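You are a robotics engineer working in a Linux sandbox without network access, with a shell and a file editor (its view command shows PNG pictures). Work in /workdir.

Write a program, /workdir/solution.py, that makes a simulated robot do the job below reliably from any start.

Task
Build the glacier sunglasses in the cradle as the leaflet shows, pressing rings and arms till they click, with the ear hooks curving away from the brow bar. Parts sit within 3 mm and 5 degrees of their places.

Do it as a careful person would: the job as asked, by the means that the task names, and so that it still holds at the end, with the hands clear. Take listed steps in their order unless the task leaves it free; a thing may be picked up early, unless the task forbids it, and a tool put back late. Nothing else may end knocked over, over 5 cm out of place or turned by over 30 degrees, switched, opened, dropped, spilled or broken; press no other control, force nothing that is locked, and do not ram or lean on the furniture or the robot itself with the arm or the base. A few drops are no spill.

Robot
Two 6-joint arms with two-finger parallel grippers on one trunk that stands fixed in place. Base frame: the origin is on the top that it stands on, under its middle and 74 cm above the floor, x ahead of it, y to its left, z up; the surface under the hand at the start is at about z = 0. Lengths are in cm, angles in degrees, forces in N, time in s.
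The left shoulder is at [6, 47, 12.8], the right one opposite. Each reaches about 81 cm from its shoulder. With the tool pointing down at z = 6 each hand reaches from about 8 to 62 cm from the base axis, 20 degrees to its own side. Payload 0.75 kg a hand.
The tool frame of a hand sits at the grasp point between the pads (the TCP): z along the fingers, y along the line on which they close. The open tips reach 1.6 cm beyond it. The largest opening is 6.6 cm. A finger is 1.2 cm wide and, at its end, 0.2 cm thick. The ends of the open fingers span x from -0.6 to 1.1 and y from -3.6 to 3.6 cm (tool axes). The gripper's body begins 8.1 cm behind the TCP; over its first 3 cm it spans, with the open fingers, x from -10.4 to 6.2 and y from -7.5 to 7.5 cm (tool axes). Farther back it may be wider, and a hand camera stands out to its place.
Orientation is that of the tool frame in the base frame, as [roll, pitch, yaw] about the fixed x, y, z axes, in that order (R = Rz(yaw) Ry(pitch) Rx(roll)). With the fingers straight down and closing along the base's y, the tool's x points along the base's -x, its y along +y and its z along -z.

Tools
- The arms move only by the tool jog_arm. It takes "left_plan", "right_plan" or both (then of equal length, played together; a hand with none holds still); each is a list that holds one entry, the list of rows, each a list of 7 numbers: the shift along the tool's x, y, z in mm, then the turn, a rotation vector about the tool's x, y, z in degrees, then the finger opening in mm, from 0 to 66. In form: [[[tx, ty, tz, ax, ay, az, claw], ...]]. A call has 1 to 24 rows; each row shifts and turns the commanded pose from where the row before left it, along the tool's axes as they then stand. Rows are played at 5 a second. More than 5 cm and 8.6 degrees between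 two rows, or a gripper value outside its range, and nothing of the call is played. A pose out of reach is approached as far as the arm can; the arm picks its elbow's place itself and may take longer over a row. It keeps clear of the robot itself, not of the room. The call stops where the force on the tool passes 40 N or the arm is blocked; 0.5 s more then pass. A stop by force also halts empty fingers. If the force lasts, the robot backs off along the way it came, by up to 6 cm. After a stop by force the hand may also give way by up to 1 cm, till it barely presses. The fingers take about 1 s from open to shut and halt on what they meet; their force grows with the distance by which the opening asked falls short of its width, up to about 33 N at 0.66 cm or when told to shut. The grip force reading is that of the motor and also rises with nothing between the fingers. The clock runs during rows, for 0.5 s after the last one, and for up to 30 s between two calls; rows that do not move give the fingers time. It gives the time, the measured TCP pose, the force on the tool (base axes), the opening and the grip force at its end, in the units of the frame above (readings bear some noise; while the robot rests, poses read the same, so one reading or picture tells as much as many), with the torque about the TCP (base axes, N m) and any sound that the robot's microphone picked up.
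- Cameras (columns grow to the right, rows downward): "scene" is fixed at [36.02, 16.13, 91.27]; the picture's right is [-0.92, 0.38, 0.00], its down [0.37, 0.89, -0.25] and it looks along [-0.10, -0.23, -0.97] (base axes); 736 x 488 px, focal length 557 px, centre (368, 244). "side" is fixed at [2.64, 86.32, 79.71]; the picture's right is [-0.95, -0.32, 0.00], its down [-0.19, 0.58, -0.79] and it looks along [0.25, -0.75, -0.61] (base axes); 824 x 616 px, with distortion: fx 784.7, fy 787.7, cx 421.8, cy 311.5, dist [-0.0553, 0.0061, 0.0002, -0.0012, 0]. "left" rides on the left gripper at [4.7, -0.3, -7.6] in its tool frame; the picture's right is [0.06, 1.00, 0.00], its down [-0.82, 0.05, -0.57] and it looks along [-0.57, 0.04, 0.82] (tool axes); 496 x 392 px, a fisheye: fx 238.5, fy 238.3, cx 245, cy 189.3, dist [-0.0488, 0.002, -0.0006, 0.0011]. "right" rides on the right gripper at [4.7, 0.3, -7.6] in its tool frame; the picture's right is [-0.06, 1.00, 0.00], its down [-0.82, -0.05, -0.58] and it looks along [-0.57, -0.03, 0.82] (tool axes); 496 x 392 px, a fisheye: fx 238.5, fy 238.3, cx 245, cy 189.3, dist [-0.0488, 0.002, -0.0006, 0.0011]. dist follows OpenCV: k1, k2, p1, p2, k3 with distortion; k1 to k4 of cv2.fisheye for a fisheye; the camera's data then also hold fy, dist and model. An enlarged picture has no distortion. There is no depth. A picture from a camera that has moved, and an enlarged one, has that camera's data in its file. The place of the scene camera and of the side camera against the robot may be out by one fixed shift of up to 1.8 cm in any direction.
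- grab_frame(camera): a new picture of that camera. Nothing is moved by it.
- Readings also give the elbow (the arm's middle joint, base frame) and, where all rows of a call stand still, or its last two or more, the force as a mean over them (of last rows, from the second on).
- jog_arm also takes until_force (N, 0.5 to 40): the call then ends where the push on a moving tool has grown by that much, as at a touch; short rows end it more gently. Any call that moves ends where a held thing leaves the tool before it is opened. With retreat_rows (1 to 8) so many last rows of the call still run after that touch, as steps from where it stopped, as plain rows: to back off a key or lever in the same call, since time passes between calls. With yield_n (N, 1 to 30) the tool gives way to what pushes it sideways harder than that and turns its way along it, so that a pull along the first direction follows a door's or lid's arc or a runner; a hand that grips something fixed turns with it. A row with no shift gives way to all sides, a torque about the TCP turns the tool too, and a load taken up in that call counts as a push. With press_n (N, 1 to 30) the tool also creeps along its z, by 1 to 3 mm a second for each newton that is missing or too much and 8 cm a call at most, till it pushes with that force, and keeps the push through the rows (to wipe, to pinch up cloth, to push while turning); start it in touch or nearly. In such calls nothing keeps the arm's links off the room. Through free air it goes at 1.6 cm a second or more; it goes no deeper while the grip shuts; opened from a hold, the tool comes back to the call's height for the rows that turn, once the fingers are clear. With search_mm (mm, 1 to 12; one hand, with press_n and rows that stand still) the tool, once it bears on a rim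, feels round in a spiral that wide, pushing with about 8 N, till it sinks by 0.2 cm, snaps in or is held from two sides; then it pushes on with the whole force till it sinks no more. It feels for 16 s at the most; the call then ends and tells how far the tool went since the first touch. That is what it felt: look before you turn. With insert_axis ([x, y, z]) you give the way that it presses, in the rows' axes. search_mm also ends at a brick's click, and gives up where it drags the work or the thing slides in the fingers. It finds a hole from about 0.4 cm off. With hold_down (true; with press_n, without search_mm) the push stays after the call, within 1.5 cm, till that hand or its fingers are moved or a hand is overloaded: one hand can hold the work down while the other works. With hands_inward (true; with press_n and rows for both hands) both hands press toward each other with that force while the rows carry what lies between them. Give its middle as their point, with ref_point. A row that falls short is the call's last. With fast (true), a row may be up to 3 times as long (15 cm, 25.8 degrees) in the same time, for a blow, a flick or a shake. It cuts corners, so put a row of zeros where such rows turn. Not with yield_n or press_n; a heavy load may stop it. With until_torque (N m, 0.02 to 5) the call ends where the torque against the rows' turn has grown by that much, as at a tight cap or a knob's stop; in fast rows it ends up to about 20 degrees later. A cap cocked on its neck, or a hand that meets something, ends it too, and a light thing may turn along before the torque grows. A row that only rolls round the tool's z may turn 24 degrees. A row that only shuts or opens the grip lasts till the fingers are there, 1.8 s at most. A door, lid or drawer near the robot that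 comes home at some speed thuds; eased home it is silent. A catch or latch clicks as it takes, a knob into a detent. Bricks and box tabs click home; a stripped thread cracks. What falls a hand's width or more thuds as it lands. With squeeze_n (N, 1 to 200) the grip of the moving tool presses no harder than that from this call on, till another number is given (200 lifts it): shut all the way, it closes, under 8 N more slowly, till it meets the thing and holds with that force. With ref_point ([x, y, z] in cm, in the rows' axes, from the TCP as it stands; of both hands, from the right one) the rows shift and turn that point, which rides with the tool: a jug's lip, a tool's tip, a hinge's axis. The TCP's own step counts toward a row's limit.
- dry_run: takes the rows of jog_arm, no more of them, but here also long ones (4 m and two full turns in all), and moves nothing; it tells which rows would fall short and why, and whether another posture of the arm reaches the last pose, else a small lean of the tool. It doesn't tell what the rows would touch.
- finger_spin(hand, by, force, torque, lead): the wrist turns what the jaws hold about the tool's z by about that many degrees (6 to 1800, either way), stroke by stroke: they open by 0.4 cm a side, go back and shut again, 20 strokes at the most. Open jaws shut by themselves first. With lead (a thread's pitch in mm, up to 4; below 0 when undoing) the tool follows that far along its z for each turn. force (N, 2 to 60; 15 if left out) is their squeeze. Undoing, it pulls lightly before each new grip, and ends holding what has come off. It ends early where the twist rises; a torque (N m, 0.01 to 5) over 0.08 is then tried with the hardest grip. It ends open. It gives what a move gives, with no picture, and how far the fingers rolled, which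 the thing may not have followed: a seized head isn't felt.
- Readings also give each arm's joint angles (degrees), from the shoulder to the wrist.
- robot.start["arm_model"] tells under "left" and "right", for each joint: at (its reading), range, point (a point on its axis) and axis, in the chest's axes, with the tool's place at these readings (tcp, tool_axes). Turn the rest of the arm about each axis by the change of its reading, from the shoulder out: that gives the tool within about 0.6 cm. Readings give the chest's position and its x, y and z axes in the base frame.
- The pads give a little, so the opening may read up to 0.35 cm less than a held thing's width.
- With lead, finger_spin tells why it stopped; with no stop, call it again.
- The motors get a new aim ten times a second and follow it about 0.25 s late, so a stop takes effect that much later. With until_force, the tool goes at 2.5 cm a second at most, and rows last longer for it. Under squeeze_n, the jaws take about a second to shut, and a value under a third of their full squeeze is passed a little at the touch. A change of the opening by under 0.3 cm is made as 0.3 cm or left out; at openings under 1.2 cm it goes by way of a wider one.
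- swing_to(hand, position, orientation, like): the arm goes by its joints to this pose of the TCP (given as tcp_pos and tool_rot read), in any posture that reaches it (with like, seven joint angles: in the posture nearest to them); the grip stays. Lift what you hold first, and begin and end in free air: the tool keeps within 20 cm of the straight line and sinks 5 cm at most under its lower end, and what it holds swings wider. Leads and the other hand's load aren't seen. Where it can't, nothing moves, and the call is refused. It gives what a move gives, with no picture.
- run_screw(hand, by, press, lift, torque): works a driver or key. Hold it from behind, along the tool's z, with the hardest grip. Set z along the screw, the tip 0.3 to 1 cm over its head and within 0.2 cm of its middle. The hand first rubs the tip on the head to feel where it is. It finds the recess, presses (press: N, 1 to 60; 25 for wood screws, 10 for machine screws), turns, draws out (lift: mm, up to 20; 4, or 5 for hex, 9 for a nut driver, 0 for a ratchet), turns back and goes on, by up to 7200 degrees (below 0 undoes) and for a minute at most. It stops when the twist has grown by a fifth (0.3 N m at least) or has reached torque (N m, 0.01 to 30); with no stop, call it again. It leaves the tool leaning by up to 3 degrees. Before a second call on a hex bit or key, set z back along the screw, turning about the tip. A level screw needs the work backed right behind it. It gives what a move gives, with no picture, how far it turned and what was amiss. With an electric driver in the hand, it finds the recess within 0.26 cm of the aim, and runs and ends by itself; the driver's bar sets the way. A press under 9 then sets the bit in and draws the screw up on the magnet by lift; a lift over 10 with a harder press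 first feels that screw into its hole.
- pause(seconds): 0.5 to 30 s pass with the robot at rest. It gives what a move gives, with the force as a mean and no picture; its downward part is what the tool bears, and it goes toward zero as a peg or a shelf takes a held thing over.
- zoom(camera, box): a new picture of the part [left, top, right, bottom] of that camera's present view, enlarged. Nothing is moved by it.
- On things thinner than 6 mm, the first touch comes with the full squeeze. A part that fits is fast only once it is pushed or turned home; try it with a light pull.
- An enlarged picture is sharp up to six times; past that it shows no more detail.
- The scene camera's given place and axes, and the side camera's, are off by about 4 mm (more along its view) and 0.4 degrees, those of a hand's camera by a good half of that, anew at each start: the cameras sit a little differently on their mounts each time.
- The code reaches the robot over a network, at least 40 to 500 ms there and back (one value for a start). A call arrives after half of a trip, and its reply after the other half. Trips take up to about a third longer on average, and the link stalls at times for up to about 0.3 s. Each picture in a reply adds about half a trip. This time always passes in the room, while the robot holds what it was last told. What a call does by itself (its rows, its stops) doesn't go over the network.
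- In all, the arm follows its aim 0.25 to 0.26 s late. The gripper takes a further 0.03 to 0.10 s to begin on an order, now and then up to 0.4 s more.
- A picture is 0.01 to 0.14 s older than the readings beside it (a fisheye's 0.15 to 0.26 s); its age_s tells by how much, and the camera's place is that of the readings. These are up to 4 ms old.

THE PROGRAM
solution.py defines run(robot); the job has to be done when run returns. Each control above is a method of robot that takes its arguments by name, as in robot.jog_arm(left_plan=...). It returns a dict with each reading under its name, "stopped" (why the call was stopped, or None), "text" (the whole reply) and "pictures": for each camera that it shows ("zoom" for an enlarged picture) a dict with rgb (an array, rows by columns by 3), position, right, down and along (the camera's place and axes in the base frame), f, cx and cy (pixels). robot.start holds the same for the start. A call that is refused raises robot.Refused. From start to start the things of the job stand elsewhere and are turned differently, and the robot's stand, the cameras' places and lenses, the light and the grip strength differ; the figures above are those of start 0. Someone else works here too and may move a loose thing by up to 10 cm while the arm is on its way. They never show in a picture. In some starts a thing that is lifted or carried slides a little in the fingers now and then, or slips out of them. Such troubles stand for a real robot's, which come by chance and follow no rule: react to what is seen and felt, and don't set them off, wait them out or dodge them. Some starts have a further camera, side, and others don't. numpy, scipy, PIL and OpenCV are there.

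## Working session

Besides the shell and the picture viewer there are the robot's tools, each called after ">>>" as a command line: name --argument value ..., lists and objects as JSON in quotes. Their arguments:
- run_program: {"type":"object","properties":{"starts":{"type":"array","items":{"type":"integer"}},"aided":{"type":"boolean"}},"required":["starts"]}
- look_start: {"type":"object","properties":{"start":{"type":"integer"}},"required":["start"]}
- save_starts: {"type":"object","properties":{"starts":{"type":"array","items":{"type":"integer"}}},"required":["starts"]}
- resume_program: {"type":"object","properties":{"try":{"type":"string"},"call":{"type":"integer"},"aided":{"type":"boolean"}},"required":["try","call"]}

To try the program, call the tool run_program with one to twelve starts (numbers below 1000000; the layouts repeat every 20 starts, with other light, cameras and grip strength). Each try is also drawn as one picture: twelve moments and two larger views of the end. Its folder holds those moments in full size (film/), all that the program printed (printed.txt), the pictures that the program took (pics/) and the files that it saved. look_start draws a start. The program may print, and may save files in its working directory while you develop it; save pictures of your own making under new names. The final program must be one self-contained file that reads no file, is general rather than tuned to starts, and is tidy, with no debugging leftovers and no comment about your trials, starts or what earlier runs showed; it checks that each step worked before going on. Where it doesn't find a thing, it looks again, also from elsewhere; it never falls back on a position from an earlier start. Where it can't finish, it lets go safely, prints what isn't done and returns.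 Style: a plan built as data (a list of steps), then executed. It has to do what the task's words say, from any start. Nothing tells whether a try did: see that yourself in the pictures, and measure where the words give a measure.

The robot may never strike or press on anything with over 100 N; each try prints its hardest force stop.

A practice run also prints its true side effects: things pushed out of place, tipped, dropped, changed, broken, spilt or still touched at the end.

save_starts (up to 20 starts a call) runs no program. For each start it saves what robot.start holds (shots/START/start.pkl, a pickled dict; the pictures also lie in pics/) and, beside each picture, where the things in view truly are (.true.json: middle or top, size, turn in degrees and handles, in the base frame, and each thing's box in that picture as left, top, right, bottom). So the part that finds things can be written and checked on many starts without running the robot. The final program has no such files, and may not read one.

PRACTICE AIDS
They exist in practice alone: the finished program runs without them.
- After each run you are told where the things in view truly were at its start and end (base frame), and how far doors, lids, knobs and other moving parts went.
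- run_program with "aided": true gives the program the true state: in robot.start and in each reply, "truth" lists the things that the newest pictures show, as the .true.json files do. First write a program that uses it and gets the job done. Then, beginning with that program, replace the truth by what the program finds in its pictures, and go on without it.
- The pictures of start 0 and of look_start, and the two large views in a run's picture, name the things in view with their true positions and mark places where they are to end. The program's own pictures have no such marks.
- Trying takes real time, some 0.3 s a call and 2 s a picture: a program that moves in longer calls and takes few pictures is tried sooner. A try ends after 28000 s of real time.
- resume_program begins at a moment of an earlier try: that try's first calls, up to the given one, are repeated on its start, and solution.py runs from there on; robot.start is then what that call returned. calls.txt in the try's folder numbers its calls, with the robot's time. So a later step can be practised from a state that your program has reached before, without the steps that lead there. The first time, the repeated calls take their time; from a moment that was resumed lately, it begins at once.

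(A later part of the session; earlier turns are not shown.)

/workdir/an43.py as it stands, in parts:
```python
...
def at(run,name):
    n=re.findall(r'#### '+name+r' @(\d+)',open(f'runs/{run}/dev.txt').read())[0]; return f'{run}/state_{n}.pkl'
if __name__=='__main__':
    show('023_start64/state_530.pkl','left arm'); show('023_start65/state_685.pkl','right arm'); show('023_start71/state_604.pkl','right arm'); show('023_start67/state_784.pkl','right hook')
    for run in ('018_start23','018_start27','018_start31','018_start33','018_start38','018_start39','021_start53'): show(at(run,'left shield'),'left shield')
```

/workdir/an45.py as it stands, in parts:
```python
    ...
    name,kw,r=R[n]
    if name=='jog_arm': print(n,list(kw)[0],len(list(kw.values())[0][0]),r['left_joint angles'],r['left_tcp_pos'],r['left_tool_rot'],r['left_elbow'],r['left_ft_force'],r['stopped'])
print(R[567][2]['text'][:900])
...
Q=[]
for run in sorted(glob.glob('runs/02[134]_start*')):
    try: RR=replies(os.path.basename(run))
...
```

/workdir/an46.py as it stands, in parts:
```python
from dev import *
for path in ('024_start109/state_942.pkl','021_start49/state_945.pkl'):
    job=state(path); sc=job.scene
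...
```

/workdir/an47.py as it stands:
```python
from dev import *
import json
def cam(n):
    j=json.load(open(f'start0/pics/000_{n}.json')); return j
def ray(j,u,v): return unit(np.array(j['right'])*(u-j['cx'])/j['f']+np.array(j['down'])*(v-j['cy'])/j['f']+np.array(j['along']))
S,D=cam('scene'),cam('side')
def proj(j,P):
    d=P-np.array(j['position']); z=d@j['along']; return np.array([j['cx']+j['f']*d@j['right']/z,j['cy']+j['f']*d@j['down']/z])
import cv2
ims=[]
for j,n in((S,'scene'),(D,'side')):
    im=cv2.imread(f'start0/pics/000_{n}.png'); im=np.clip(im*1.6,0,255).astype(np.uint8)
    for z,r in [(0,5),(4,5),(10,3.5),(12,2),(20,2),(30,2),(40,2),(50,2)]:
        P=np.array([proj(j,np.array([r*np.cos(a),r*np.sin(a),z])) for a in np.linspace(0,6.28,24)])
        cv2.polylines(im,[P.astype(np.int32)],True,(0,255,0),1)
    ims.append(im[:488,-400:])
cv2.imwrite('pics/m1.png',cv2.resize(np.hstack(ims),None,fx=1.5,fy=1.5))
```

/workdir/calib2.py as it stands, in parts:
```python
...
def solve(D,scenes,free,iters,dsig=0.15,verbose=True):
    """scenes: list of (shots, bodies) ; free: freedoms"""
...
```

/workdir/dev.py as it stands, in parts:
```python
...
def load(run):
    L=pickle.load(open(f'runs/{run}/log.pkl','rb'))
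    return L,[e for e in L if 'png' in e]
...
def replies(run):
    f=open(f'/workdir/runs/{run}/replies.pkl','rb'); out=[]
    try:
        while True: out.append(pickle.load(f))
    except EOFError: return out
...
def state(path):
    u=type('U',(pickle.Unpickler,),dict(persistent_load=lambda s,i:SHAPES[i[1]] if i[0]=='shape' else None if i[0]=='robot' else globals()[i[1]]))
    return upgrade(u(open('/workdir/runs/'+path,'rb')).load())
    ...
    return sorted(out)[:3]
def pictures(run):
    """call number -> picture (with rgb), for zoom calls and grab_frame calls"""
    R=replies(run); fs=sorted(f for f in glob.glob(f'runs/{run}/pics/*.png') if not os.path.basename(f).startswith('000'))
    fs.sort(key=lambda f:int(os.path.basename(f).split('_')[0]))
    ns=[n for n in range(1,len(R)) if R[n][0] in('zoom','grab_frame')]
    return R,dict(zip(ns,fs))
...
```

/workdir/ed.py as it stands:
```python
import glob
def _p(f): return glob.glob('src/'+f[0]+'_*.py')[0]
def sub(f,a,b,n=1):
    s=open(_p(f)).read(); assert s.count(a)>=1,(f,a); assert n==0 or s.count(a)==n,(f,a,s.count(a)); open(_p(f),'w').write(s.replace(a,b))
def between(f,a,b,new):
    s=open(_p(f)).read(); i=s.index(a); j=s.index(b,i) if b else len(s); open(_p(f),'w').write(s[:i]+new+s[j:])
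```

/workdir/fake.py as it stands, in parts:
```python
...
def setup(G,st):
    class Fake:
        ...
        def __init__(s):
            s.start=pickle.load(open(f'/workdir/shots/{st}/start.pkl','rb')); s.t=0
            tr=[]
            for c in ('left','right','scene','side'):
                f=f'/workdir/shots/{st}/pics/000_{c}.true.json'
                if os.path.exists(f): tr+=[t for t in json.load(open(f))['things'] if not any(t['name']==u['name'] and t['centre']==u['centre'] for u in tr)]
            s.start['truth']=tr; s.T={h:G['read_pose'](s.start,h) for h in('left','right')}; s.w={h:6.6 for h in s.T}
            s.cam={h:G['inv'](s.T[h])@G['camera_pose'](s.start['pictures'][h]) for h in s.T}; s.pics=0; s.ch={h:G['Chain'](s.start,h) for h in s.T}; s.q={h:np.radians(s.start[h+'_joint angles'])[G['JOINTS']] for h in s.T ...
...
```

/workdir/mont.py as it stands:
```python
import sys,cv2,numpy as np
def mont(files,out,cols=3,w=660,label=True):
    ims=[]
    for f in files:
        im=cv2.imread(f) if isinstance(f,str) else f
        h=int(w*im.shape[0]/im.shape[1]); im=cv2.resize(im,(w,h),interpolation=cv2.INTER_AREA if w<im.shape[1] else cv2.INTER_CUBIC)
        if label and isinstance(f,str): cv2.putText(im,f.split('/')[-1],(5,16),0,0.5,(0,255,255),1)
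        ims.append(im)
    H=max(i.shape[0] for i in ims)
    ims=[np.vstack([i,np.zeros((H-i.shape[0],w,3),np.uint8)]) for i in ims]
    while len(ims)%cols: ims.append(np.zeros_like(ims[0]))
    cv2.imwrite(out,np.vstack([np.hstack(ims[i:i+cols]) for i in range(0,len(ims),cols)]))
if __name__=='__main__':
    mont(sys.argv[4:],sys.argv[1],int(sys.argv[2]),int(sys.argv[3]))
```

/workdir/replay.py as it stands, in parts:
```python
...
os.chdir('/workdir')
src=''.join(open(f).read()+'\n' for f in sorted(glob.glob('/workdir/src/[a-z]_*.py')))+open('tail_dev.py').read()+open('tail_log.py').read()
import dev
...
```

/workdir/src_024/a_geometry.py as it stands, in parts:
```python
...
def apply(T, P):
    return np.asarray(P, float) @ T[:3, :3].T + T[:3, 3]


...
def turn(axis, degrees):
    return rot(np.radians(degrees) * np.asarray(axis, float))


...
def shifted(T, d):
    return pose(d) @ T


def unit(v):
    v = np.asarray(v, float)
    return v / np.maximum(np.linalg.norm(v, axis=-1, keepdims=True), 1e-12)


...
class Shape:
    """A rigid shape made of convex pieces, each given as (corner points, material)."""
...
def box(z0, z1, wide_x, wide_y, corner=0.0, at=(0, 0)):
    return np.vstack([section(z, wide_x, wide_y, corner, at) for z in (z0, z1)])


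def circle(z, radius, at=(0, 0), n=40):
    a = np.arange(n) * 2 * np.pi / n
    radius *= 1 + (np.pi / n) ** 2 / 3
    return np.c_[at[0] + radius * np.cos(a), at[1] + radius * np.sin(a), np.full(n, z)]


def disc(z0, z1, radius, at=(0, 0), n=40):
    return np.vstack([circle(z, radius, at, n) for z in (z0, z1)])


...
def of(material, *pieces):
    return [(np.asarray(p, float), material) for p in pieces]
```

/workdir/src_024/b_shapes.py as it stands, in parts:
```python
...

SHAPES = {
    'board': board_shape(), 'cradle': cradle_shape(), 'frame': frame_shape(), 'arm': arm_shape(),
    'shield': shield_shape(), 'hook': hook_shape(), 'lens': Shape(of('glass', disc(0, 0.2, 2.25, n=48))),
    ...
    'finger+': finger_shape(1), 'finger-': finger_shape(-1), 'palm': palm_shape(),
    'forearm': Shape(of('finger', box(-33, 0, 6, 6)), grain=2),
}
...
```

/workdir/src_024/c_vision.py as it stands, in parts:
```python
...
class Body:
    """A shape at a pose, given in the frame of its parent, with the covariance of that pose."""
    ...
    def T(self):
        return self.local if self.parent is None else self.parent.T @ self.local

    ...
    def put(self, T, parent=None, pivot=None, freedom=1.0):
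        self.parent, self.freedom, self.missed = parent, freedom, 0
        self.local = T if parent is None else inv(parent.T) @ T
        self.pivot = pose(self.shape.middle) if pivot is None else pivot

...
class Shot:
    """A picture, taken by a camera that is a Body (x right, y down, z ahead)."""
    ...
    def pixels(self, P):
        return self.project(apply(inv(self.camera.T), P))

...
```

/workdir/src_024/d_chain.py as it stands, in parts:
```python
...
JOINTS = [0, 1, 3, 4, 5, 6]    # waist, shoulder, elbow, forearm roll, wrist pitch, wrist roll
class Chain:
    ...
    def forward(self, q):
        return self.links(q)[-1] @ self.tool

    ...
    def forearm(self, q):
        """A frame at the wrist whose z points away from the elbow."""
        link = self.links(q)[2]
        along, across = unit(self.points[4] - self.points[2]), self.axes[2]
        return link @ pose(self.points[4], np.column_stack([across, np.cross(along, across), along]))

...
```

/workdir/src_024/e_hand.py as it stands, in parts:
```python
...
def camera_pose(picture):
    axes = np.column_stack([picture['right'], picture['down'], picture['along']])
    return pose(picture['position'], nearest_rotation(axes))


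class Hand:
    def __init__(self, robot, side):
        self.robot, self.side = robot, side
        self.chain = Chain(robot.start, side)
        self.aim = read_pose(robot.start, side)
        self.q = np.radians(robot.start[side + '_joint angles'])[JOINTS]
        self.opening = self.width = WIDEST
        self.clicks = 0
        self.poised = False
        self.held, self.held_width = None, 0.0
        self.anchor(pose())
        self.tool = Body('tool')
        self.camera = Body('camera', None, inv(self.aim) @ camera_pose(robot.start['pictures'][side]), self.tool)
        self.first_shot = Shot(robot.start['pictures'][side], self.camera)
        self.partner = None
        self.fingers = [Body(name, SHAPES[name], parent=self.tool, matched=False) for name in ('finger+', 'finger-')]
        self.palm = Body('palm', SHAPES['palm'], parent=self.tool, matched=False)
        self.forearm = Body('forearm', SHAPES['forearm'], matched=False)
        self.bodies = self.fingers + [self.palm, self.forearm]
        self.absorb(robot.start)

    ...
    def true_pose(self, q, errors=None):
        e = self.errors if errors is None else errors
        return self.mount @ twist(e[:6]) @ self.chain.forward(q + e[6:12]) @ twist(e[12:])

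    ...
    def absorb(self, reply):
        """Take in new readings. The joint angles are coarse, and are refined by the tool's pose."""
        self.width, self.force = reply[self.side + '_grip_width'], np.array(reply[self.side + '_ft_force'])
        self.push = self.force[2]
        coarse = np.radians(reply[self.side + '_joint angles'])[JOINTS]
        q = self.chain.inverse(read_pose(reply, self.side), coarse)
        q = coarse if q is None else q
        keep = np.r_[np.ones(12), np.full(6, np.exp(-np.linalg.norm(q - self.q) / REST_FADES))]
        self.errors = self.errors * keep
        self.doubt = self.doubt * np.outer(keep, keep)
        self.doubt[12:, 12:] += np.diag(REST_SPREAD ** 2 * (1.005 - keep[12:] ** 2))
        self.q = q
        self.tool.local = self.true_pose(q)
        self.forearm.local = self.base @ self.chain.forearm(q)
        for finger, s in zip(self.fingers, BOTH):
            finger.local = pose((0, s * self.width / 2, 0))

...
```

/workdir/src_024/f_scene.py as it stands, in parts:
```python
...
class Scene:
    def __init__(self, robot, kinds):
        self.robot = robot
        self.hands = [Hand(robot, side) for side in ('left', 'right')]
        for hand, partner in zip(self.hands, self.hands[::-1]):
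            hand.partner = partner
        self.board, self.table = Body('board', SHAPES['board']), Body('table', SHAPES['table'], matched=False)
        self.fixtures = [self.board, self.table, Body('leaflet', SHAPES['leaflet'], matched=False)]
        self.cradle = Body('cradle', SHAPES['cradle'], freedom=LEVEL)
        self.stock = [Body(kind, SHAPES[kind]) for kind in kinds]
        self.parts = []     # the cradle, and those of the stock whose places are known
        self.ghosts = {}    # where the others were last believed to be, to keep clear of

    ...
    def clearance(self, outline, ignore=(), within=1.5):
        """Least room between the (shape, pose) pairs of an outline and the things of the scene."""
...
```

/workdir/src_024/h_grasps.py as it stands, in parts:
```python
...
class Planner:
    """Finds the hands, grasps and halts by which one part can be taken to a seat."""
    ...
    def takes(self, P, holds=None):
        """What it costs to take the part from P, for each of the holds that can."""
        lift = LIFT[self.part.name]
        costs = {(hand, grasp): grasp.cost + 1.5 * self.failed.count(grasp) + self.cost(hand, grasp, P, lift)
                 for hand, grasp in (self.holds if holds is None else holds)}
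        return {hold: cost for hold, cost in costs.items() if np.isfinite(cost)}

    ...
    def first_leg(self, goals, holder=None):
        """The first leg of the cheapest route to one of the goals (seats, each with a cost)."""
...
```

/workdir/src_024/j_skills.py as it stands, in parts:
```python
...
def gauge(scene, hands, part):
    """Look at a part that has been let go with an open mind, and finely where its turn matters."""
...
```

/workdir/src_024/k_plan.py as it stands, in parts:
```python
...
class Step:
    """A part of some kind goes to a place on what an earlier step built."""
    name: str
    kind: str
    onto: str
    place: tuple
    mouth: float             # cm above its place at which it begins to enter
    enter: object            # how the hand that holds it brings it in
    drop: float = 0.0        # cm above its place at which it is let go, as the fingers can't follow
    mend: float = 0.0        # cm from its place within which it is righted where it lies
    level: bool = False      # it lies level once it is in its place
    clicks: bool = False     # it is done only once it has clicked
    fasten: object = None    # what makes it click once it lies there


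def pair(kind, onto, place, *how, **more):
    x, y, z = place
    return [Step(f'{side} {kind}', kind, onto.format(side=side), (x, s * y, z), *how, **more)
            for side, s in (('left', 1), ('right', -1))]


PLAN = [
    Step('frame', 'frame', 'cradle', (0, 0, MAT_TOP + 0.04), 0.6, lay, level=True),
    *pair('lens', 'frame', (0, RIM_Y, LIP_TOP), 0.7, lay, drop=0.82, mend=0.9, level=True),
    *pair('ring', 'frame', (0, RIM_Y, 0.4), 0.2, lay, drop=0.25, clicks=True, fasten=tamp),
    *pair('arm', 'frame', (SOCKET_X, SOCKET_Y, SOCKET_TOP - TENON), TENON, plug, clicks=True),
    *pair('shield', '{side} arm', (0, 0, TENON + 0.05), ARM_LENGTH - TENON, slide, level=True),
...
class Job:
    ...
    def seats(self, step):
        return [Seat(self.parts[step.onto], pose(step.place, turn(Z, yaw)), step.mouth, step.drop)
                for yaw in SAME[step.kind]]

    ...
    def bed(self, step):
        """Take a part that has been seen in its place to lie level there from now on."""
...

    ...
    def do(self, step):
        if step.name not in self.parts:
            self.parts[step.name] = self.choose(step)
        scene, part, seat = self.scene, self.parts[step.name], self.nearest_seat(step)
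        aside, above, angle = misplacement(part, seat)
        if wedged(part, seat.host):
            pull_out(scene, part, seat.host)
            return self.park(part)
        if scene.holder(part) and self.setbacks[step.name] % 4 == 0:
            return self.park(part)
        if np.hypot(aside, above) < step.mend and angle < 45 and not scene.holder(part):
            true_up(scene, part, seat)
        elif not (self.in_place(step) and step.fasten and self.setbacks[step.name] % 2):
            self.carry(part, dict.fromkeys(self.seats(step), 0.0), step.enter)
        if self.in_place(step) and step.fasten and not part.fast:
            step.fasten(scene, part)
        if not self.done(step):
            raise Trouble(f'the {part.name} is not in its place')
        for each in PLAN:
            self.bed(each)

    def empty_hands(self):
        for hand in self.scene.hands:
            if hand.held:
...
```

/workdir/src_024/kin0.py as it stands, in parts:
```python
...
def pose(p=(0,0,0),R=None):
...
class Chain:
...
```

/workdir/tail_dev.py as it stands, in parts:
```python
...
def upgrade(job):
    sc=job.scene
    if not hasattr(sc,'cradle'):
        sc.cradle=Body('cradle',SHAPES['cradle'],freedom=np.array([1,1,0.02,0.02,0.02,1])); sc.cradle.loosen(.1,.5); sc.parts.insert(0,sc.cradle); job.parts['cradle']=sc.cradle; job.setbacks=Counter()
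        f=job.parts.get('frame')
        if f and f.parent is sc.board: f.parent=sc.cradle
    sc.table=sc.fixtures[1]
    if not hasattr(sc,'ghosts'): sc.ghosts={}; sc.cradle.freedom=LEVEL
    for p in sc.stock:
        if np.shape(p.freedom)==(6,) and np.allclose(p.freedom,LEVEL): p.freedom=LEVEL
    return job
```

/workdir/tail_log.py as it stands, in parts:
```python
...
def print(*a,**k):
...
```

View /workdir/pics/m1.png

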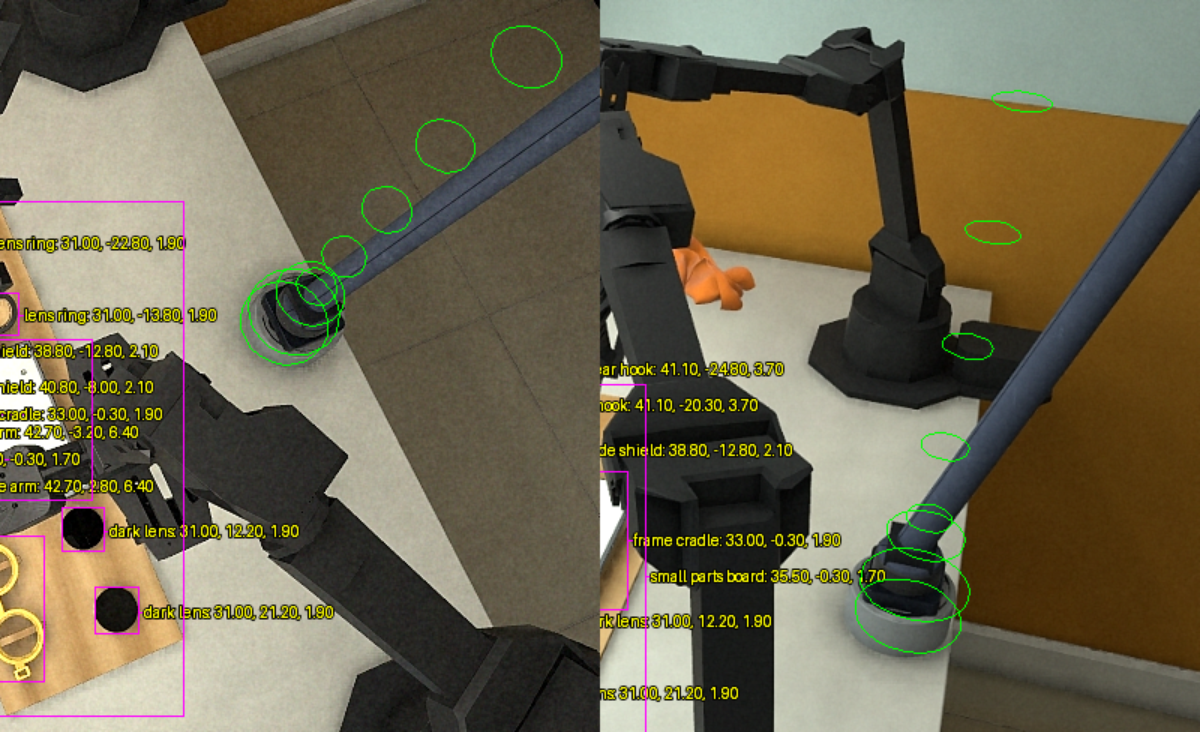

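```bash
cd /workdir && cat >> an47.py <<'EOF'
def plane(j,a,b):
    n=unit(np.cross(ray(j,*a),ray(j,*b))); return n,n@np.array(j['position'])
(n1,d1),(n2,d2)=plane(S,(566,185),(736,60)),plane(D,(640.7,353),(824,100))
for z in (5,10,20,30,37,50): print(np.linalg.solve([n1,n2,Z],[d1,d2,z]).round(1))
# closest approach of forearms to that line over all logged postures
Q=np.load('/tmp/Q.npy'); R=replies('024_start111'); ch={1:Chain(R[0],'left'),0:Chain(R[0],'right')}
a=np.linalg.solve([n1,n2,Z],[d1,d2,10]); u=unit(np.linalg.solve([n1,n2,Z],[d1,d2,50])-a)
out=[]
for q in Q[(Q[:,1]>80)]:
    c=ch[int(q[0])]; qq=np.radians(q[1:8])[JOINTS]; F=c.forearm(qq); T=c.forward(qq)
    P=np.vstack([apply(F,np.c_[np.zeros((31,2)),np.linspace(-30,0,31)]),apply(T,np.c_[np.zeros((21,2)),np.linspace(-20,0,21)])])
    d=np.linalg.norm(np.cross(P-a,u),axis=1); out.append((d.min(),*P[d.argmin()],*q[:8]))
out=np.array(sorted(out)); print(out[:25].round(0)); print(np.percentile(out[:,0],[1,5,10,50]),len(out),len(Q))
EOF
python an47.py; python - <<'EOF'
import glob,re,sys
sys.path.insert(0,'/workdir')
import os; os.chdir('/workdir')
from dev import *
for run in sorted(glob.glob('runs/02[134]_start*'))+sorted(glob.glob('runs/018_start*')):
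    try: R=replies(os.path.basename(run))
    except Exception: continue
    L=[(k+1,m) for k,x in enumerate(R[1:]) for m in re.findall(r'.*leant.*',x[2].get('text',''))]
    if L: print(run,len(L),L[:3])
EOF
```

```text
[2.3 0.9 5. ]
[ 0.6  0.9 10. ]
[-2.6  1.  20. ]
[-5.9  1.  30. ]
[-8.2  1.  37. ]
[-12.4   1.1  50. ]
[[  3.  -6.   1.  41.   0. 104.  34.   0.  43. -51. 111.  82.]
 [  3.  -6.   1.  40.   0. 104.  28.   0.  54. -46. 108.  88.]
 [  3.  -6.   1.  40.   0. 104.  28.   0.  54. -46. 108.  88.]
 [  3.  -5.   2.  38.   0. 103.  32.   0.  53. -52. 103.  93.]
 [  3.  -5.   2.  38.   0. 102.  32.   0.  53. -49. 103.  93.]
 [  3.  -5.   2.  38.   0. 102.  32.   0.  53. -49. 103.  93.]
 [  3.  -5.   2.  38.   0. 103.  32.   0.  52. -52. 103.  93.]
 [  3.  -5.   2.  38.   0. 102.  33.   0.  52. -49. 103.  92.]
 [  3.  -5.   2.  38.   0. 102.  33.   0.  52. -49. 103.  92.]
 [  3.  -6.   1.  41.   0. 104.  28.   0.  54. -46. 108.  88.]
 [  3.  -6.   1.  40.   1. 104.  24.   0.  61. -47. 107.  92.]
 [  3.  -5.   2.  38.   0. 103.  32.   0.  53. -52. 103.  93.]
 [  3.  -6.   1.  41.   1. 104.  24.   0.  61. -47. 107.  91.]
 [  3.  -6.   1.  41.   1. 104.  24.   0.  61. -47. 107.  91.]
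 [  3.  -6.   1.  41.   1. 104.  24.   0.  61. -47. 107.  91.]
 [  3.  -6.   1.  41.   0. 104.  33.   0.  43. -51. 110.  82.]
 [  3.  -5.   2.  37.   0. 102.  32.   0.  53. -50. 104.  92.]
 [  3.  -5.   2.  37.   0. 102.  32.   0.  53. -50. 104.  92.]
 [  4.  -5.   2.  37.   0. 102.  33.   0.  52. -49. 104.  92.]
 [  4.  -5.   2.  37.   0. 102.  33.   0.  52. -49. 104.  92.]
 [  4.  -5.   2.  37.   0. 102.  33.   0.  54. -49. 103.  93.]
 [  4.  -5.   2.  37.   0. 102.  33.   0.  54. -49. 103.  93.]
 [  4.  -6.   2.  42.   0. 104.  33.   0.  43. -51. 110.  82.]
 [  4.  -5.   2.  38.   0. 103.  32.   0.  52. -50. 104.  91.]
 [  4.  -5.   1.  37.   0. 102.  31.   0.  56. -52. 102.  88.]]
[ 3.449  3.599  4.126 13.384] 623 23434
runs/021_start49 1 [(190, 'the right forearm leant on something, up to 5 N')]
runs/021_start55 1 [(241, 'the right forearm leant on something, up to 6 N')]
runs/023_start62 2 [(1497, 'the right upper arm leant on something, up to 46 N'), (1499, 'the right upper arm leant on something, up to 4 N')]
runs/023_start64 8 [(430, 'the left forearm leant on something, up to 29 N'), (431, 'the left forearm leant on something, up to 6 N'), (432, 'the left forearm leant on something, up to 6 N')]
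runs/023_start67 4 [(292, 'the right forearm leant on something, up to 7 N'), (293, 'the right forearm leant on something, up to 5 N'), (294, 'the right forearm leant on something, up to 4 N')]
runs/024_start104 2 [(565, 'the left forearm leant on something, up to 5 N'), (566, 'the left forearm leant on something, up to 4 N')]
runs/024_start111 4 [(567, 'the left forearm leant on something, up to 25 N'), (568, 'the left forearm leant on something, up to 5 N'), (577, 'the left forearm leant on something, up to 19 N')]
runs/018_start22 3 [(1246, 'the left forearm leant on something, up to 5 N'), (1247, 'the left forearm leant on something, up to 4 N'), (1254, 'the left forearm leant on something, up to 5 N')]
runs/018_start27 27 [(220, 'the right forearm leant on something, up to 6 N'), (221, 'the right forearm leant on something, up to 5 N'), (231, 'the right forearm leant on something, up to 4 N')]
```

```bash
cd /workdir && cat > an48.py <<'EOF'
from dev import *
import glob,os,json,pickle
a=np.array([0.5,0,10.]); u=unit(np.array([-13,0,40.]))
for run in sorted(glob.glob('runs/02[134]_start*'))+sorted(glob.glob('runs/01[589]_start*')):
    try: R=replies(os.path.basename(run))
    except Exception: continue
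    ch={s:Chain(R[0],s) for s in('left','right')}; rows=[]
    for k,x in enumerate(R[1:]):
        for s,part,f in re.findall(r'the (left|right) (.*?) leant on something, up to (\d+)',x[2].get('text','')):
            qq=np.radians(x[2][s+'_joint angles'])[JOINTS]; F=ch[s].forearm(qq)
            P=apply(F,np.c_[np.zeros((31,2)),np.linspace(-30,0,31)]); d=np.linalg.norm(np.cross(P-a,u),axis=1)
            rows.append('%d %s %s %sN d%.1f'%(k+1,s[0],part,f,d.min()))
    if rows: print(run[5:],len(rows),rows[:4],rows[-1])
ims=[]
for n in sorted(glob.glob('shots/*'),key=lambda p:int(p.split('/')[1]))[:20]:
    st=pickle.load(open(n+'/start.pkl','rb')); p=st['pictures']['scene']; sh=Shot(p,Body('c',None,camera_pose(p)))
    im=np.clip(p['rgb'][:,:,::-1]*1.5,0,255).astype(np.uint8).copy()
    for t in range(0,60,10):
        c=a+t*u; P=sh.pixels(np.array([c+2*np.array([np.cos(w),np.sin(w),0]) for w in np.linspace(0,6.28,16)]))
        cv2.polylines(im,[P.astype(np.int32)],True,(0,255,0),2)
    ims.append(cv2.resize(im,(320,212)))
cv2.imwrite('pics/m1.png',np.vstack([np.hstack(ims[i:i+5]) for i in range(0,20,5)]))
EOF
python an48.py
```

```text
021_start49 1 ['190 r forearm 5N d40.2'] 190 r forearm 5N d40.2
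021_start55 1 ['241 r forearm 6N d4.9'] 241 r forearm 6N d4.9
023_start62 2 ['1497 r upper arm 46N d44.8', '1499 r upper arm 4N d42.2'] 1499 r upper arm 4N d42.2
023_start64 8 ['430 l forearm 29N d4.5', '431 l forearm 6N d4.6', '432 l forearm 6N d4.6', '433 l forearm 6N d4.6'] 441 l forearm 4N d41.1
023_start67 4 ['292 r forearm 7N d4.8', '293 r forearm 5N d4.8', '294 r forearm 4N d4.8', '301 r forearm 4N d44.4'] 301 r forearm 4N d44.4
024_start104 2 ['565 l forearm 5N d4.4', '566 l forearm 4N d10.7'] 566 l forearm 4N d10.7
024_start111 4 ['567 l forearm 25N d5.5', '568 l forearm 5N d5.5', '577 l forearm 19N d5.1', '586 l forearm 22N d5.3'] 586 l forearm 22N d5.3
015_start1 3 ['1332 r forearm 7N d5.2', '1333 r forearm 5N d5.2', '1334 r forearm 5N d39.2'] 1334 r forearm 5N d39.2
015_start13 2 ['217 r forearm 5N d4.3', '219 r forearm 4N d8.4'] 219 r forearm 4N d8.4
015_start9 31 ['136 r forearm 5N d4.8', '139 r forearm 4N d4.9', '140 r forearm 5N d4.9', '145 r forearm 5N d4.9'] 184 r forearm 6N d40.2
018_start22 3 ['1246 l forearm 5N d4.6', '1247 l forearm 4N d4.7', '1254 l forearm 5N d43.2'] 1254 l forearm 5N d43.2
018_start27 27 ['220 r forearm 6N d4.8', '221 r forearm 5N d4.8', '231 r forearm 4N d4.8', '232 r forearm 4N d4.8'] 267 r forearm 4N d43.9
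```

View /workdir/pics/m1.png

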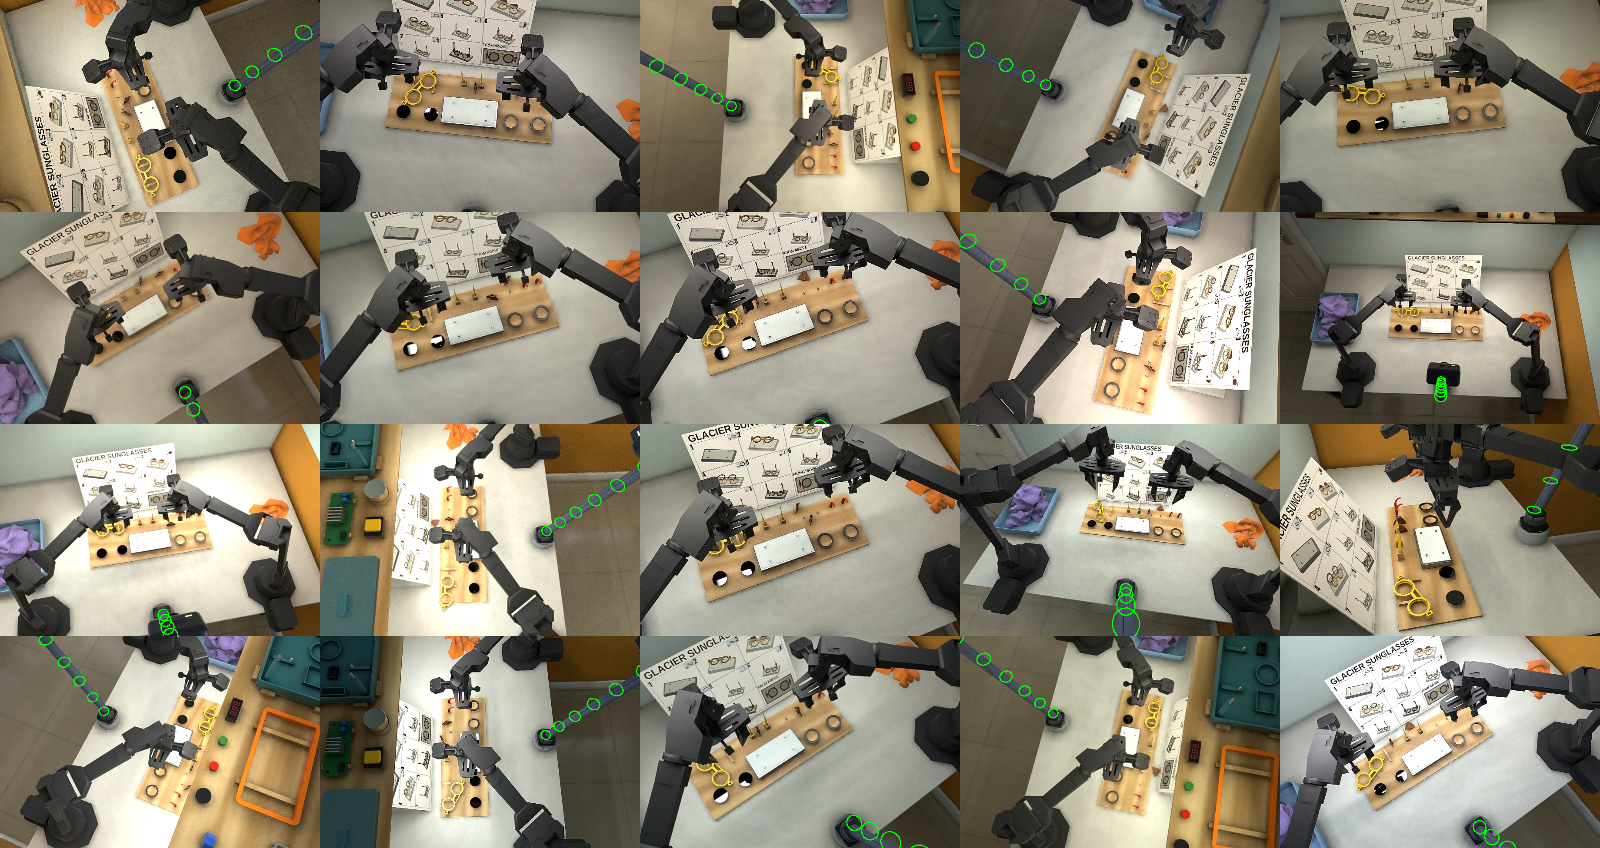

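```bash
cd /workdir && python - <<'EOF'
from ed import *
sub('b',"""SHAPES = {
""",'''def mast_shape():
    """The robot's trunk, in the base frame: a round foot and a pole that leans back."""
    return Shape(of('finger', disc(0, 5, 5.3, n=12), disc(5, 13, 4, n=12),
                    np.vstack([circle(10, 2, (0.5, 0), 8), circle(70, 2, (-19, 0), 8)])), grain=1)


SHAPES = {
''')
sub('b',"""    'forearm': Shape(of('finger', box(-33, 0, 6, 6)), grain=2),""","""    'forearm': Shape(of('finger', box(-33, 0, 6, 6)), grain=2), 'mast': mast_shape(),""")
sub('e',"""        self.tool = Body('tool')
""","""        self.tool, self.stand = Body('tool'), Body('stand')
""")
sub('e',"""        self.tool.local = self.true_pose(q)
        self.forearm.local = self.base @ self.chain.forearm(q)
""","""        self.tool.local, self.stand.local = self.true_pose(q), self.base
        self.forearm.local = self.base @ self.chain.forearm(q)
""")
sub('f',"""        self.fixtures = [self.board, self.table, Body('leaflet', SHAPES['leaflet'], matched=False)]
""","""        self.fixtures = [self.board, self.table, Body('leaflet', SHAPES['leaflet'], matched=False),
                         Body('mast', SHAPES['mast'], parent=self.hands[0].stand, matched=False)]
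""")
s=open('tail_dev.py').read()
s=s.replace("    sc.table=sc.fixtures[1]\n","""    sc.table=sc.fixtures[1]
    if len(sc.fixtures)<4:
        for h in sc.hands: h.stand=Body('stand',None,h.base)
        sc.fixtures.append(Body('mast',SHAPES['mast'],parent=sc.hands[0].stand,matched=False))
""")
open('tail_dev.py','w').write(s)
EOF
sed -n 118,216p src/a_*.py
python - <<'EOF'
import glob,re,numpy as np
rows=[]
for f in sorted(glob.glob('/workdir/runs/02[1234]_start*/dev.txt')):
    for l in open(f):
        m=re.match(r' =gauge@(\d+) lens \[(.*?) \| (.*?)\] ?(TRUE (\S+) (\S+) (\S+) yaw \S+ tilt (\S+))?',l)
        if m:
            p=np.array(m[2].split(),float); r=np.array(m[3].split(),float)
            if abs(abs(p[1])-3.6)<1 and abs(p[0])<1 and p[2]<1:
                from scipy.spatial.transform import Rotation as R
                t=np.degrees(np.arccos(abs(R.from_rotvec(r,degrees=True).as_matrix()[2,2])))
                rows.append((round(p[2]-.2,2),round(t,1),round(np.hypot(p[0],abs(p[1])-3.6),2),m[7],m[8],f.split('/')[3][4:]))
rows.sort()
print(len(rows)); print([r[:5] for r in rows if r[0]<0.03 and r[1]>1.5]); 
for r in rows:
    if 0.03<=r[0]<0.27: print(r)
EOF
```

```text
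# ---------------------------------------------------------------------------
# Shapes: unions of convex pieces
# ---------------------------------------------------------------------------

class Shape:
    """A rigid shape made of convex pieces, each given as (corner points, material)."""

    def __init__(self, pieces, grain=0.2):
        self.corners = np.vstack([v for v, _ in pieces])
        self.material = np.array([MATERIALS.index(m) for _, m in pieces])
        self.low = np.array([v.min(0) for v, _ in pieces])
        self.high = np.array([v.max(0) for v, _ in pieces])
        self.centre = (self.low + self.high) / 2
        self.radius = np.array([np.linalg.norm(v - c, axis=1).max()
                                for (v, _), c in zip(pieces, self.centre)])
        planes, edges, normals, first = [], [], [], 0
        for k, (v, _) in enumerate(pieces):
            hull = ConvexHull(v)
            eq = hull.equations
            planes.append(eq[np.unique(eq.round(5) + 0.0, axis=0, return_index=True)[1]])
            for i, (face, neighbours) in enumerate(zip(hull.simplices, hull.neighbors)):
                for n, j in enumerate(neighbours):
                    if j > i and eq[i, :3] @ eq[j, :3] < 0.99995:
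                        edges.append([*(np.delete(face, n) + first), k])
                        normals.append([eq[i, :3], eq[j, :3]])
            first += len(v)
        most = max(map(len, planes))
        self.planes = np.array([np.resize(p, (most, 4)) for p in planes])
        self.edges, self.normals = np.array(edges), np.array(normals)
        self.middle = (self.corners.min(0) + self.corners.max(0)) / 2
        self.half = np.ptp(self.corners, axis=0) / 2
        lines = [np.linspace(a, b, 2 + int(np.linalg.norm(b - a) / grain))
                 for a, b in self.corners[self.edges[:, :2]]]
        points = np.vstack([self.corners] + lines)
        self.points = points[np.unique((points / grain).round(), axis=0, return_index=True)[1]]

    def cast(self, eye, rays):
        """Distance to the first hit of each ray, and the piece that is hit."""
        to = self.centre - eye
        along = rays @ to.T
        near = (to ** 2).sum(1) - along ** 2 < self.radius ** 2
        ray, piece = np.nonzero(near & (along > -self.radius))
        planes = self.planes[piece]
        slope = np.einsum('nkj,nj->nk', planes[..., :3], rays[ray])
        slope[np.abs(slope) < 1e-12] = 1e-12
        t = -(planes[..., :3] @ eye + planes[..., 3]) / slope
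        enter = np.where(slope < 0, t, -np.inf).max(1, initial=-np.inf)
        hit = (enter < np.where(slope > 0, t, np.inf).min(1, initial=np.inf)) & (enter > 0)
        order = np.flatnonzero(hit)[np.argsort(-enter[hit])]
        depth, which = np.full(len(rays), np.inf), np.zeros(len(rays), int)
        depth[ray[order]], which[ray[order]] = enter[order], piece[order]
        return depth, which

    def distance(self, P, within=3.0):
        """Rough distance of each point from the shape, negative inside, at most within."""
        out = np.full(len(P), float(within))
        near = np.flatnonzero((np.abs(P - self.middle) < self.half + within).all(1))
        if len(near):
            outside = (np.maximum(P[near, None] - self.high, self.low - P[near, None])).max(2)
            point, piece = np.nonzero(outside < within)
            planes = self.planes[piece]
            d = np.einsum('nkj,nj->nk', planes[..., :3], P[near[point]]) + planes[..., 3]
            np.minimum.at(out, near[point], np.maximum(d.max(1), outside[point, piece]))
        return out

    def outline(self, eye):
        """Edges that part a face turned toward the eye from one turned away."""
        facing = np.einsum('nkj,nj->nk', self.normals, eye - self.corners[self.edges[:, 0]]) > 0
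        return self.edges[facing[:, 0] != facing[:, 1]]


def section(z, wide_x, wide_y, corner=0.0, at=(0, 0)):
    """A level rectangle, with rounded corners if a corner radius is given."""
    arc = [(0, 0)] if corner == 0 else [(0, 1), (0.293, 0.293), (1, 0)]
    return np.array([(at[0] + sx * (wide_x / 2 - a * corner), at[1] + sy * (wide_y / 2 - b * corner), z)
                     for sx in (-1, 1) for sy in (-1, 1) for a, b in arc])


def box(z0, z1, wide_x, wide_y, corner=0.0, at=(0, 0)):
    return np.vstack([section(z, wide_x, wide_y, corner, at) for z in (z0, z1)])


def circle(z, radius, at=(0, 0), n=40):
    a = np.arange(n) * 2 * np.pi / n
    radius *= 1 + (np.pi / n) ** 2 / 3
    return np.c_[at[0] + radius * np.cos(a), at[1] + radius * np.sin(a), np.full(n, z)]


def disc(z0, z1, radius, at=(0, 0), n=40):
    return np.vstack([circle(z, radius, at, n) for z in (z0, z1)])


def tube(z0, z1, inner, outer, at=(0, 0), n=36):
    rims = np.array([circle(z, r, at, n) for z in (z0, z1) for r in (inner, outer)])
    return [np.vstack([rims[:, i - 1], rims[:, i]]) for i in range(n)]


def of(material, *pieces):
    return [(np.asarray(p, float), material) for p in pieces]
111
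[(np.float64(-0.05), np.float64(2.0), np.float64(0.03), '2.9', '0'), (np.float64(-0.02), np.float64(1.6), np.float64(0.09), '2.9', '0'), (np.float64(-0.02), np.float64(1.8), np.float64(0.05), None, None), (np.float64(-0.01), np.float64(1.7), np.float64(0.09), None, None), (np.float64(-0.01), np.float64(1.9), np.float64(0.09), None, None), (np.float64(0.0), np.float64(1.9), np.float64(0.05), '2.9', '0'), (np.float64(0.0), np.float64(1.9), np.float64(0.07), '2.9', '0'), (np.float64(0.01), np.float64(3.1), np.float64(0.09), None, None), (np.float64(0.02), np.float64(1.6), np.float64(0.02), '2.9', '0'), (np.float64(0.02), np.float64(1.6), np.float64(0.04), '2.9', '0'), (np.float64(0.02), np.float64(2.2), np.float64(0.02), '2.9', '0'), (np.float64(0.02), np.float64(2.4), np.float64(0.03), None, None), (np.float64(0.02), np.float64(2.5), np.float64(0.08), '2.9', '0'), (np.float64(0.02), np.float64(2.6), np.float64(0.09), '2.9', '0'), (np.float64(0.02), np.float64(2.8), np.float64(0.06), None, None), (np.float64(0.02), np.float64(3.2), np.float64(0.06), '2.9', '0'), (np.float64(0.02), np.float64(3.3), np.float64(0.07), '2.9', '0')]
(np.float64(0.03), np.float64(2.2), np.float64(0.03), '2.9', '0', 'start54')
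(np.float64(0.03), np.float64(2.4), np.float64(0.05), '2.9', '0', 'start65')
(np.float64(0.03), np.float64(2.6), np.float64(0.02), None, None, 'start100')
(np.float64(0.03), np.float64(2.7), np.float64(0.02), '2.9', '0', 'start70')
(np.float64(0.03), np.float64(2.7), np.float64(0.05), None, None, 'start109')
(np.float64(0.03), np.float64(2.8), np.float64(0.02), '2.9', '0', 'start52')
(np.float64(0.03), np.float64(2.8), np.float64(0.07), None, None, 'start109')
(np.float64(0.03), np.float64(3.0), np.float64(0.05), '2.9', '0', 'start71')
(np.float64(0.04), np.float64(2.1), np.float64(0.01), '2.9', '0', 'start56')
(np.float64(0.04), np.float64(2.2), np.float64(0.04), '2.9', '0', 'start57')
(np.float64(0.04), np.float64(2.9), np.float64(0.07), None, None, 'start107')
(np.float64(0.04), np.float64(3.3), np.float64(0.05), '2.9', '0', 'start71')
(np.float64(0.04), np.float64(3.3), np.float64(0.07), None, None, 'start110')
(np.float64(0.04), np.float64(3.5), np.float64(0.06), None, None, 'start101')
(np.float64(0.04), np.float64(3.6), np.float64(0.03), '2.9', '0', 'start41')
(np.float64(0.04), np.float64(3.6), np.float64(0.07), None, None, 'start111')
(np.float64(0.04), np.float64(3.6), np.float64(0.08), '2.9', '0', 'start67')
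(np.float64(0.04), np.float64(4.0), np.float64(0.06), '2.9', '0', 'start62')
(np.float64(0.04), np.float64(4.0), np.float64(0.08), None, None, 'start106')
(np.float64(0.05), np.float64(2.1), np.float64(0.03), '2.9', '0', 'start69')
(np.float64(0.05), np.float64(2.9), np.float64(0.05), '2.9', '0', 'start69')
(np.float64(0.05), np.float64(3.3), np.float64(0.02), None, None, 'start108')
(np.float64(0.05), np.float64(3.3), np.float64(0.06), '2.9', '0', 'start55')
(np.float64(0.05), np.float64(3.4), np.float64(0.04), '2.9', '0', 'start56')
(np.float64(0.05), np.float64(3.6), np.float64(0.08), '2.9', '0', 'start68')
(np.float64(0.05), np.float64(3.9), np.float64(0.04), '2.9', '0', 'start65')
(np.float64(0.06), np.float64(3.8), np.float64(0.06), '2.9', '0', 'start49')
(np.float64(0.07), np.float64(3.5), np.float64(0.04), None, None, 'start104')
(np.float64(0.07), np.float64(3.8), np.float64(0.06), None, None, 'start102')
(np.float64(0.07), np.float64(4.5), np.float64(0.05), '2.9', '0', 'start60')
(np.float64(0.07), np.float64(4.7), np.float64(0.07), '2.9', '0', 'start66')
(np.float64(0.07), np.float64(5.0), np.float64(0.07), '2.9', '0', 'start62')
(np.float64(0.08), np.float64(5.2), np.float64(0.09), '2.9', '0', 'start70')
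(np.float64(0.09), np.float64(3.7), np.float64(0.02), '2.9', '0', 'start50')
(np.float64(0.11), np.float64(1.0), np.float64(0.04), None, None, 'start104')
(np.float64(0.14), np.float64(0.8), np.float64(0.06), '2.9', '0', 'start57')
(np.float64(0.18), np.float64(1.9), np.float64(0.06), '2.9', '0', 'start49')
(np.float64(0.19), np.float64(1.2), np.float64(0.06), '2.9', '0', 'start42')
(np.float64(0.19), np.float64(2.8), np.float64(0.07), '2.9', '0', 'start64')
(np.float64(0.2), np.float64(1.1), np.float64(0.04), '2.9', '0', 'start67')
(np.float64(0.2), np.float64(4.7), np.float64(0.09), None, None, 'start107')
(np.float64(0.22), np.float64(5.7), np.float64(0.09), None, None, 'start100')
(np.float64(0.24), np.float64(1.5), np.float64(0.05), None, None, 'start103')
(np.float64(0.25), np.float64(5.5), np.float64(0.12), None, None, 'start111')
(np.float64(0.25), np.float64(8.0), np.float64(0.07), None, None, 'start101')
(np.float64(0.26), np.float64(6.3), np.float64(0.06), None, None, 'start102')
(np.float64(0.26), np.float64(8.0), np.float64(0.05), None, None, 'start110')
```

```bash
cd /workdir && grep -n "mast" src/*.py | cut -c1-140 && python - <<'EOF'
from ed import *
sub('k',"""    fasten: object = None    # what makes it click once it lies there
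""","""    fasten: object = None    # what makes it click once it lies there
    shuts_in: str = ''       # the step whose part can't get away once this one is done
""")
sub('k',"""def pair(kind, onto, place, *how, **more):
    x, y, z = place
    return [Step(f'{side} {kind}', kind, onto.format(side=side), (x, s * y, z), *how, **more)
            for side, s in (('left', 1), ('right', -1))]
""","""def pair(kind, onto, place, *how, shuts_in='', **more):
    x, y, z = place
    return [Step(f'{side} {kind}', kind, onto.format(side=side), (x, s * y, z), *how,
                 shuts_in=shuts_in.format(side=side), **more) for side, s in (('left', 1), ('right', -1))]
""")
sub('k',"drop=0.25, clicks=True, fasten=tamp),","drop=0.25, clicks=True, fasten=tamp, shuts_in='{side} lens'),")
sub('k',"""        for each in PLAN:
            self.bed(each)
""","""        for each in PLAN:
            self.bed(each)
        if step.shuts_in:
            self.parts[step.shuts_in].fast = True
""")
EOF
grep -n "shuts_in" src/k_plan.py | cut -c1-150
cat > an49.py <<'EOF'
from dev import *
import sys,time
from an43 import at
def trial(job,T,full):
    sc=job.scene; step=[s for s in PLAN if s.name=='left shield'][0]
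    a,b=[p for p in sc.stock if p.name=='shield']; b.put(pose((8.5,-15,.6))); 
    if np.linalg.norm(T[:2,3]-(8.5,-15))<5: b.put(pose((8.5,-30,.0)))
    a.put(T)
    if sc.clearance([(a.shape,shifted(T,0.1*Z))],[a])<0.02: return None
    P=Planner(sc,a)
    if not full: return bool(P.takes(T))
    return P.first_leg(dict.fromkeys(job.seats(step),0.)).hand is not None
if __name__=='__main__':
  for run in ('024_start106','024_start100','024_start109'):
    job=state(at(run,'left shield')); rnd=np.random.default_rng(1); bad=[]; n=0; t=time.time()
    while n<120:
        x,y,yaw=rnd.uniform(5.5,14),rnd.uniform(-20,10),rnd.uniform(0,180)
        if 12.2<x<13.2: continue
        r=trial(job,pose((x,y,.6*(x<12.5)),turn(Z,yaw)),False)
        if r is None: continue
        n+=1
        if not r: bad.append((round(x,1),round(y,1),round(yaw)))
    print(run,len(bad),'of',n,'%.0fs'%(time.time()-t),sorted(bad,key=lambda b:b[1]))
EOF
python an49.py
```

```text
src/b_shapes.py:84:def mast_shape():
src/b_shapes.py:97:    'forearm': Shape(of('finger', box(-33, 0, 6, 6)), grain=2), 'mast': mast_shape(),
src/f_scene.py:26:                         Body('mast', SHAPES['mast'], parent=self.hands[0].stand, matched=False)]
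23:    shuts_in: str = ''       # the step whose part can't get away once this one is done
26:def pair(kind, onto, place, *how, shuts_in='', **more):
29:                 shuts_in=shuts_in.format(side=side), **more) for side, s in (('left', 1), ('right', -1))]
35:    *pair('ring', 'frame', (0, RIM_Y, 0.4), 0.2, lay, drop=0.25, clicks=True, fasten=tamp, shuts_in='{side} lens'),
183:        if step.shuts_in:
184:            self.parts[step.shuts_in].fast = True
024_start106 6 of 120 21s [(7.8, -19.8, 116), (6.1, -18.4, 38), (7.9, -3.5, 100), (11.6, -3.3, 76), (10.9, -1.5, 6), (7.6, 3.1, 38)]
024_start100 10 of 120 21s [(7.8, -19.8, 116), (6.1, -18.4, 38), (6.9, -8.7, 57), (7.9, -5.4, 177), (7.9, -3.5, 100), (11.6, -3.3, 76), (10.9, -1.5, 6), (8.3, 8.3, 174), (7.9, 8.4, 173), (7.2, 9.6, 136)]
024_start109 11 of 120 21s [(7.8, -19.8, 116), (6.1, -18.4, 38), (6.2, -10.6, 46), (10.1, -6.5, 172), (7.9, -5.4, 177), (10.8, -5.0, 7), (8.7, -4.9, 3), (7.9, -3.5, 100), (11.6, -3.3, 76), (7.3, -3.2, 140), (10.9, -1.5, 6)]
```

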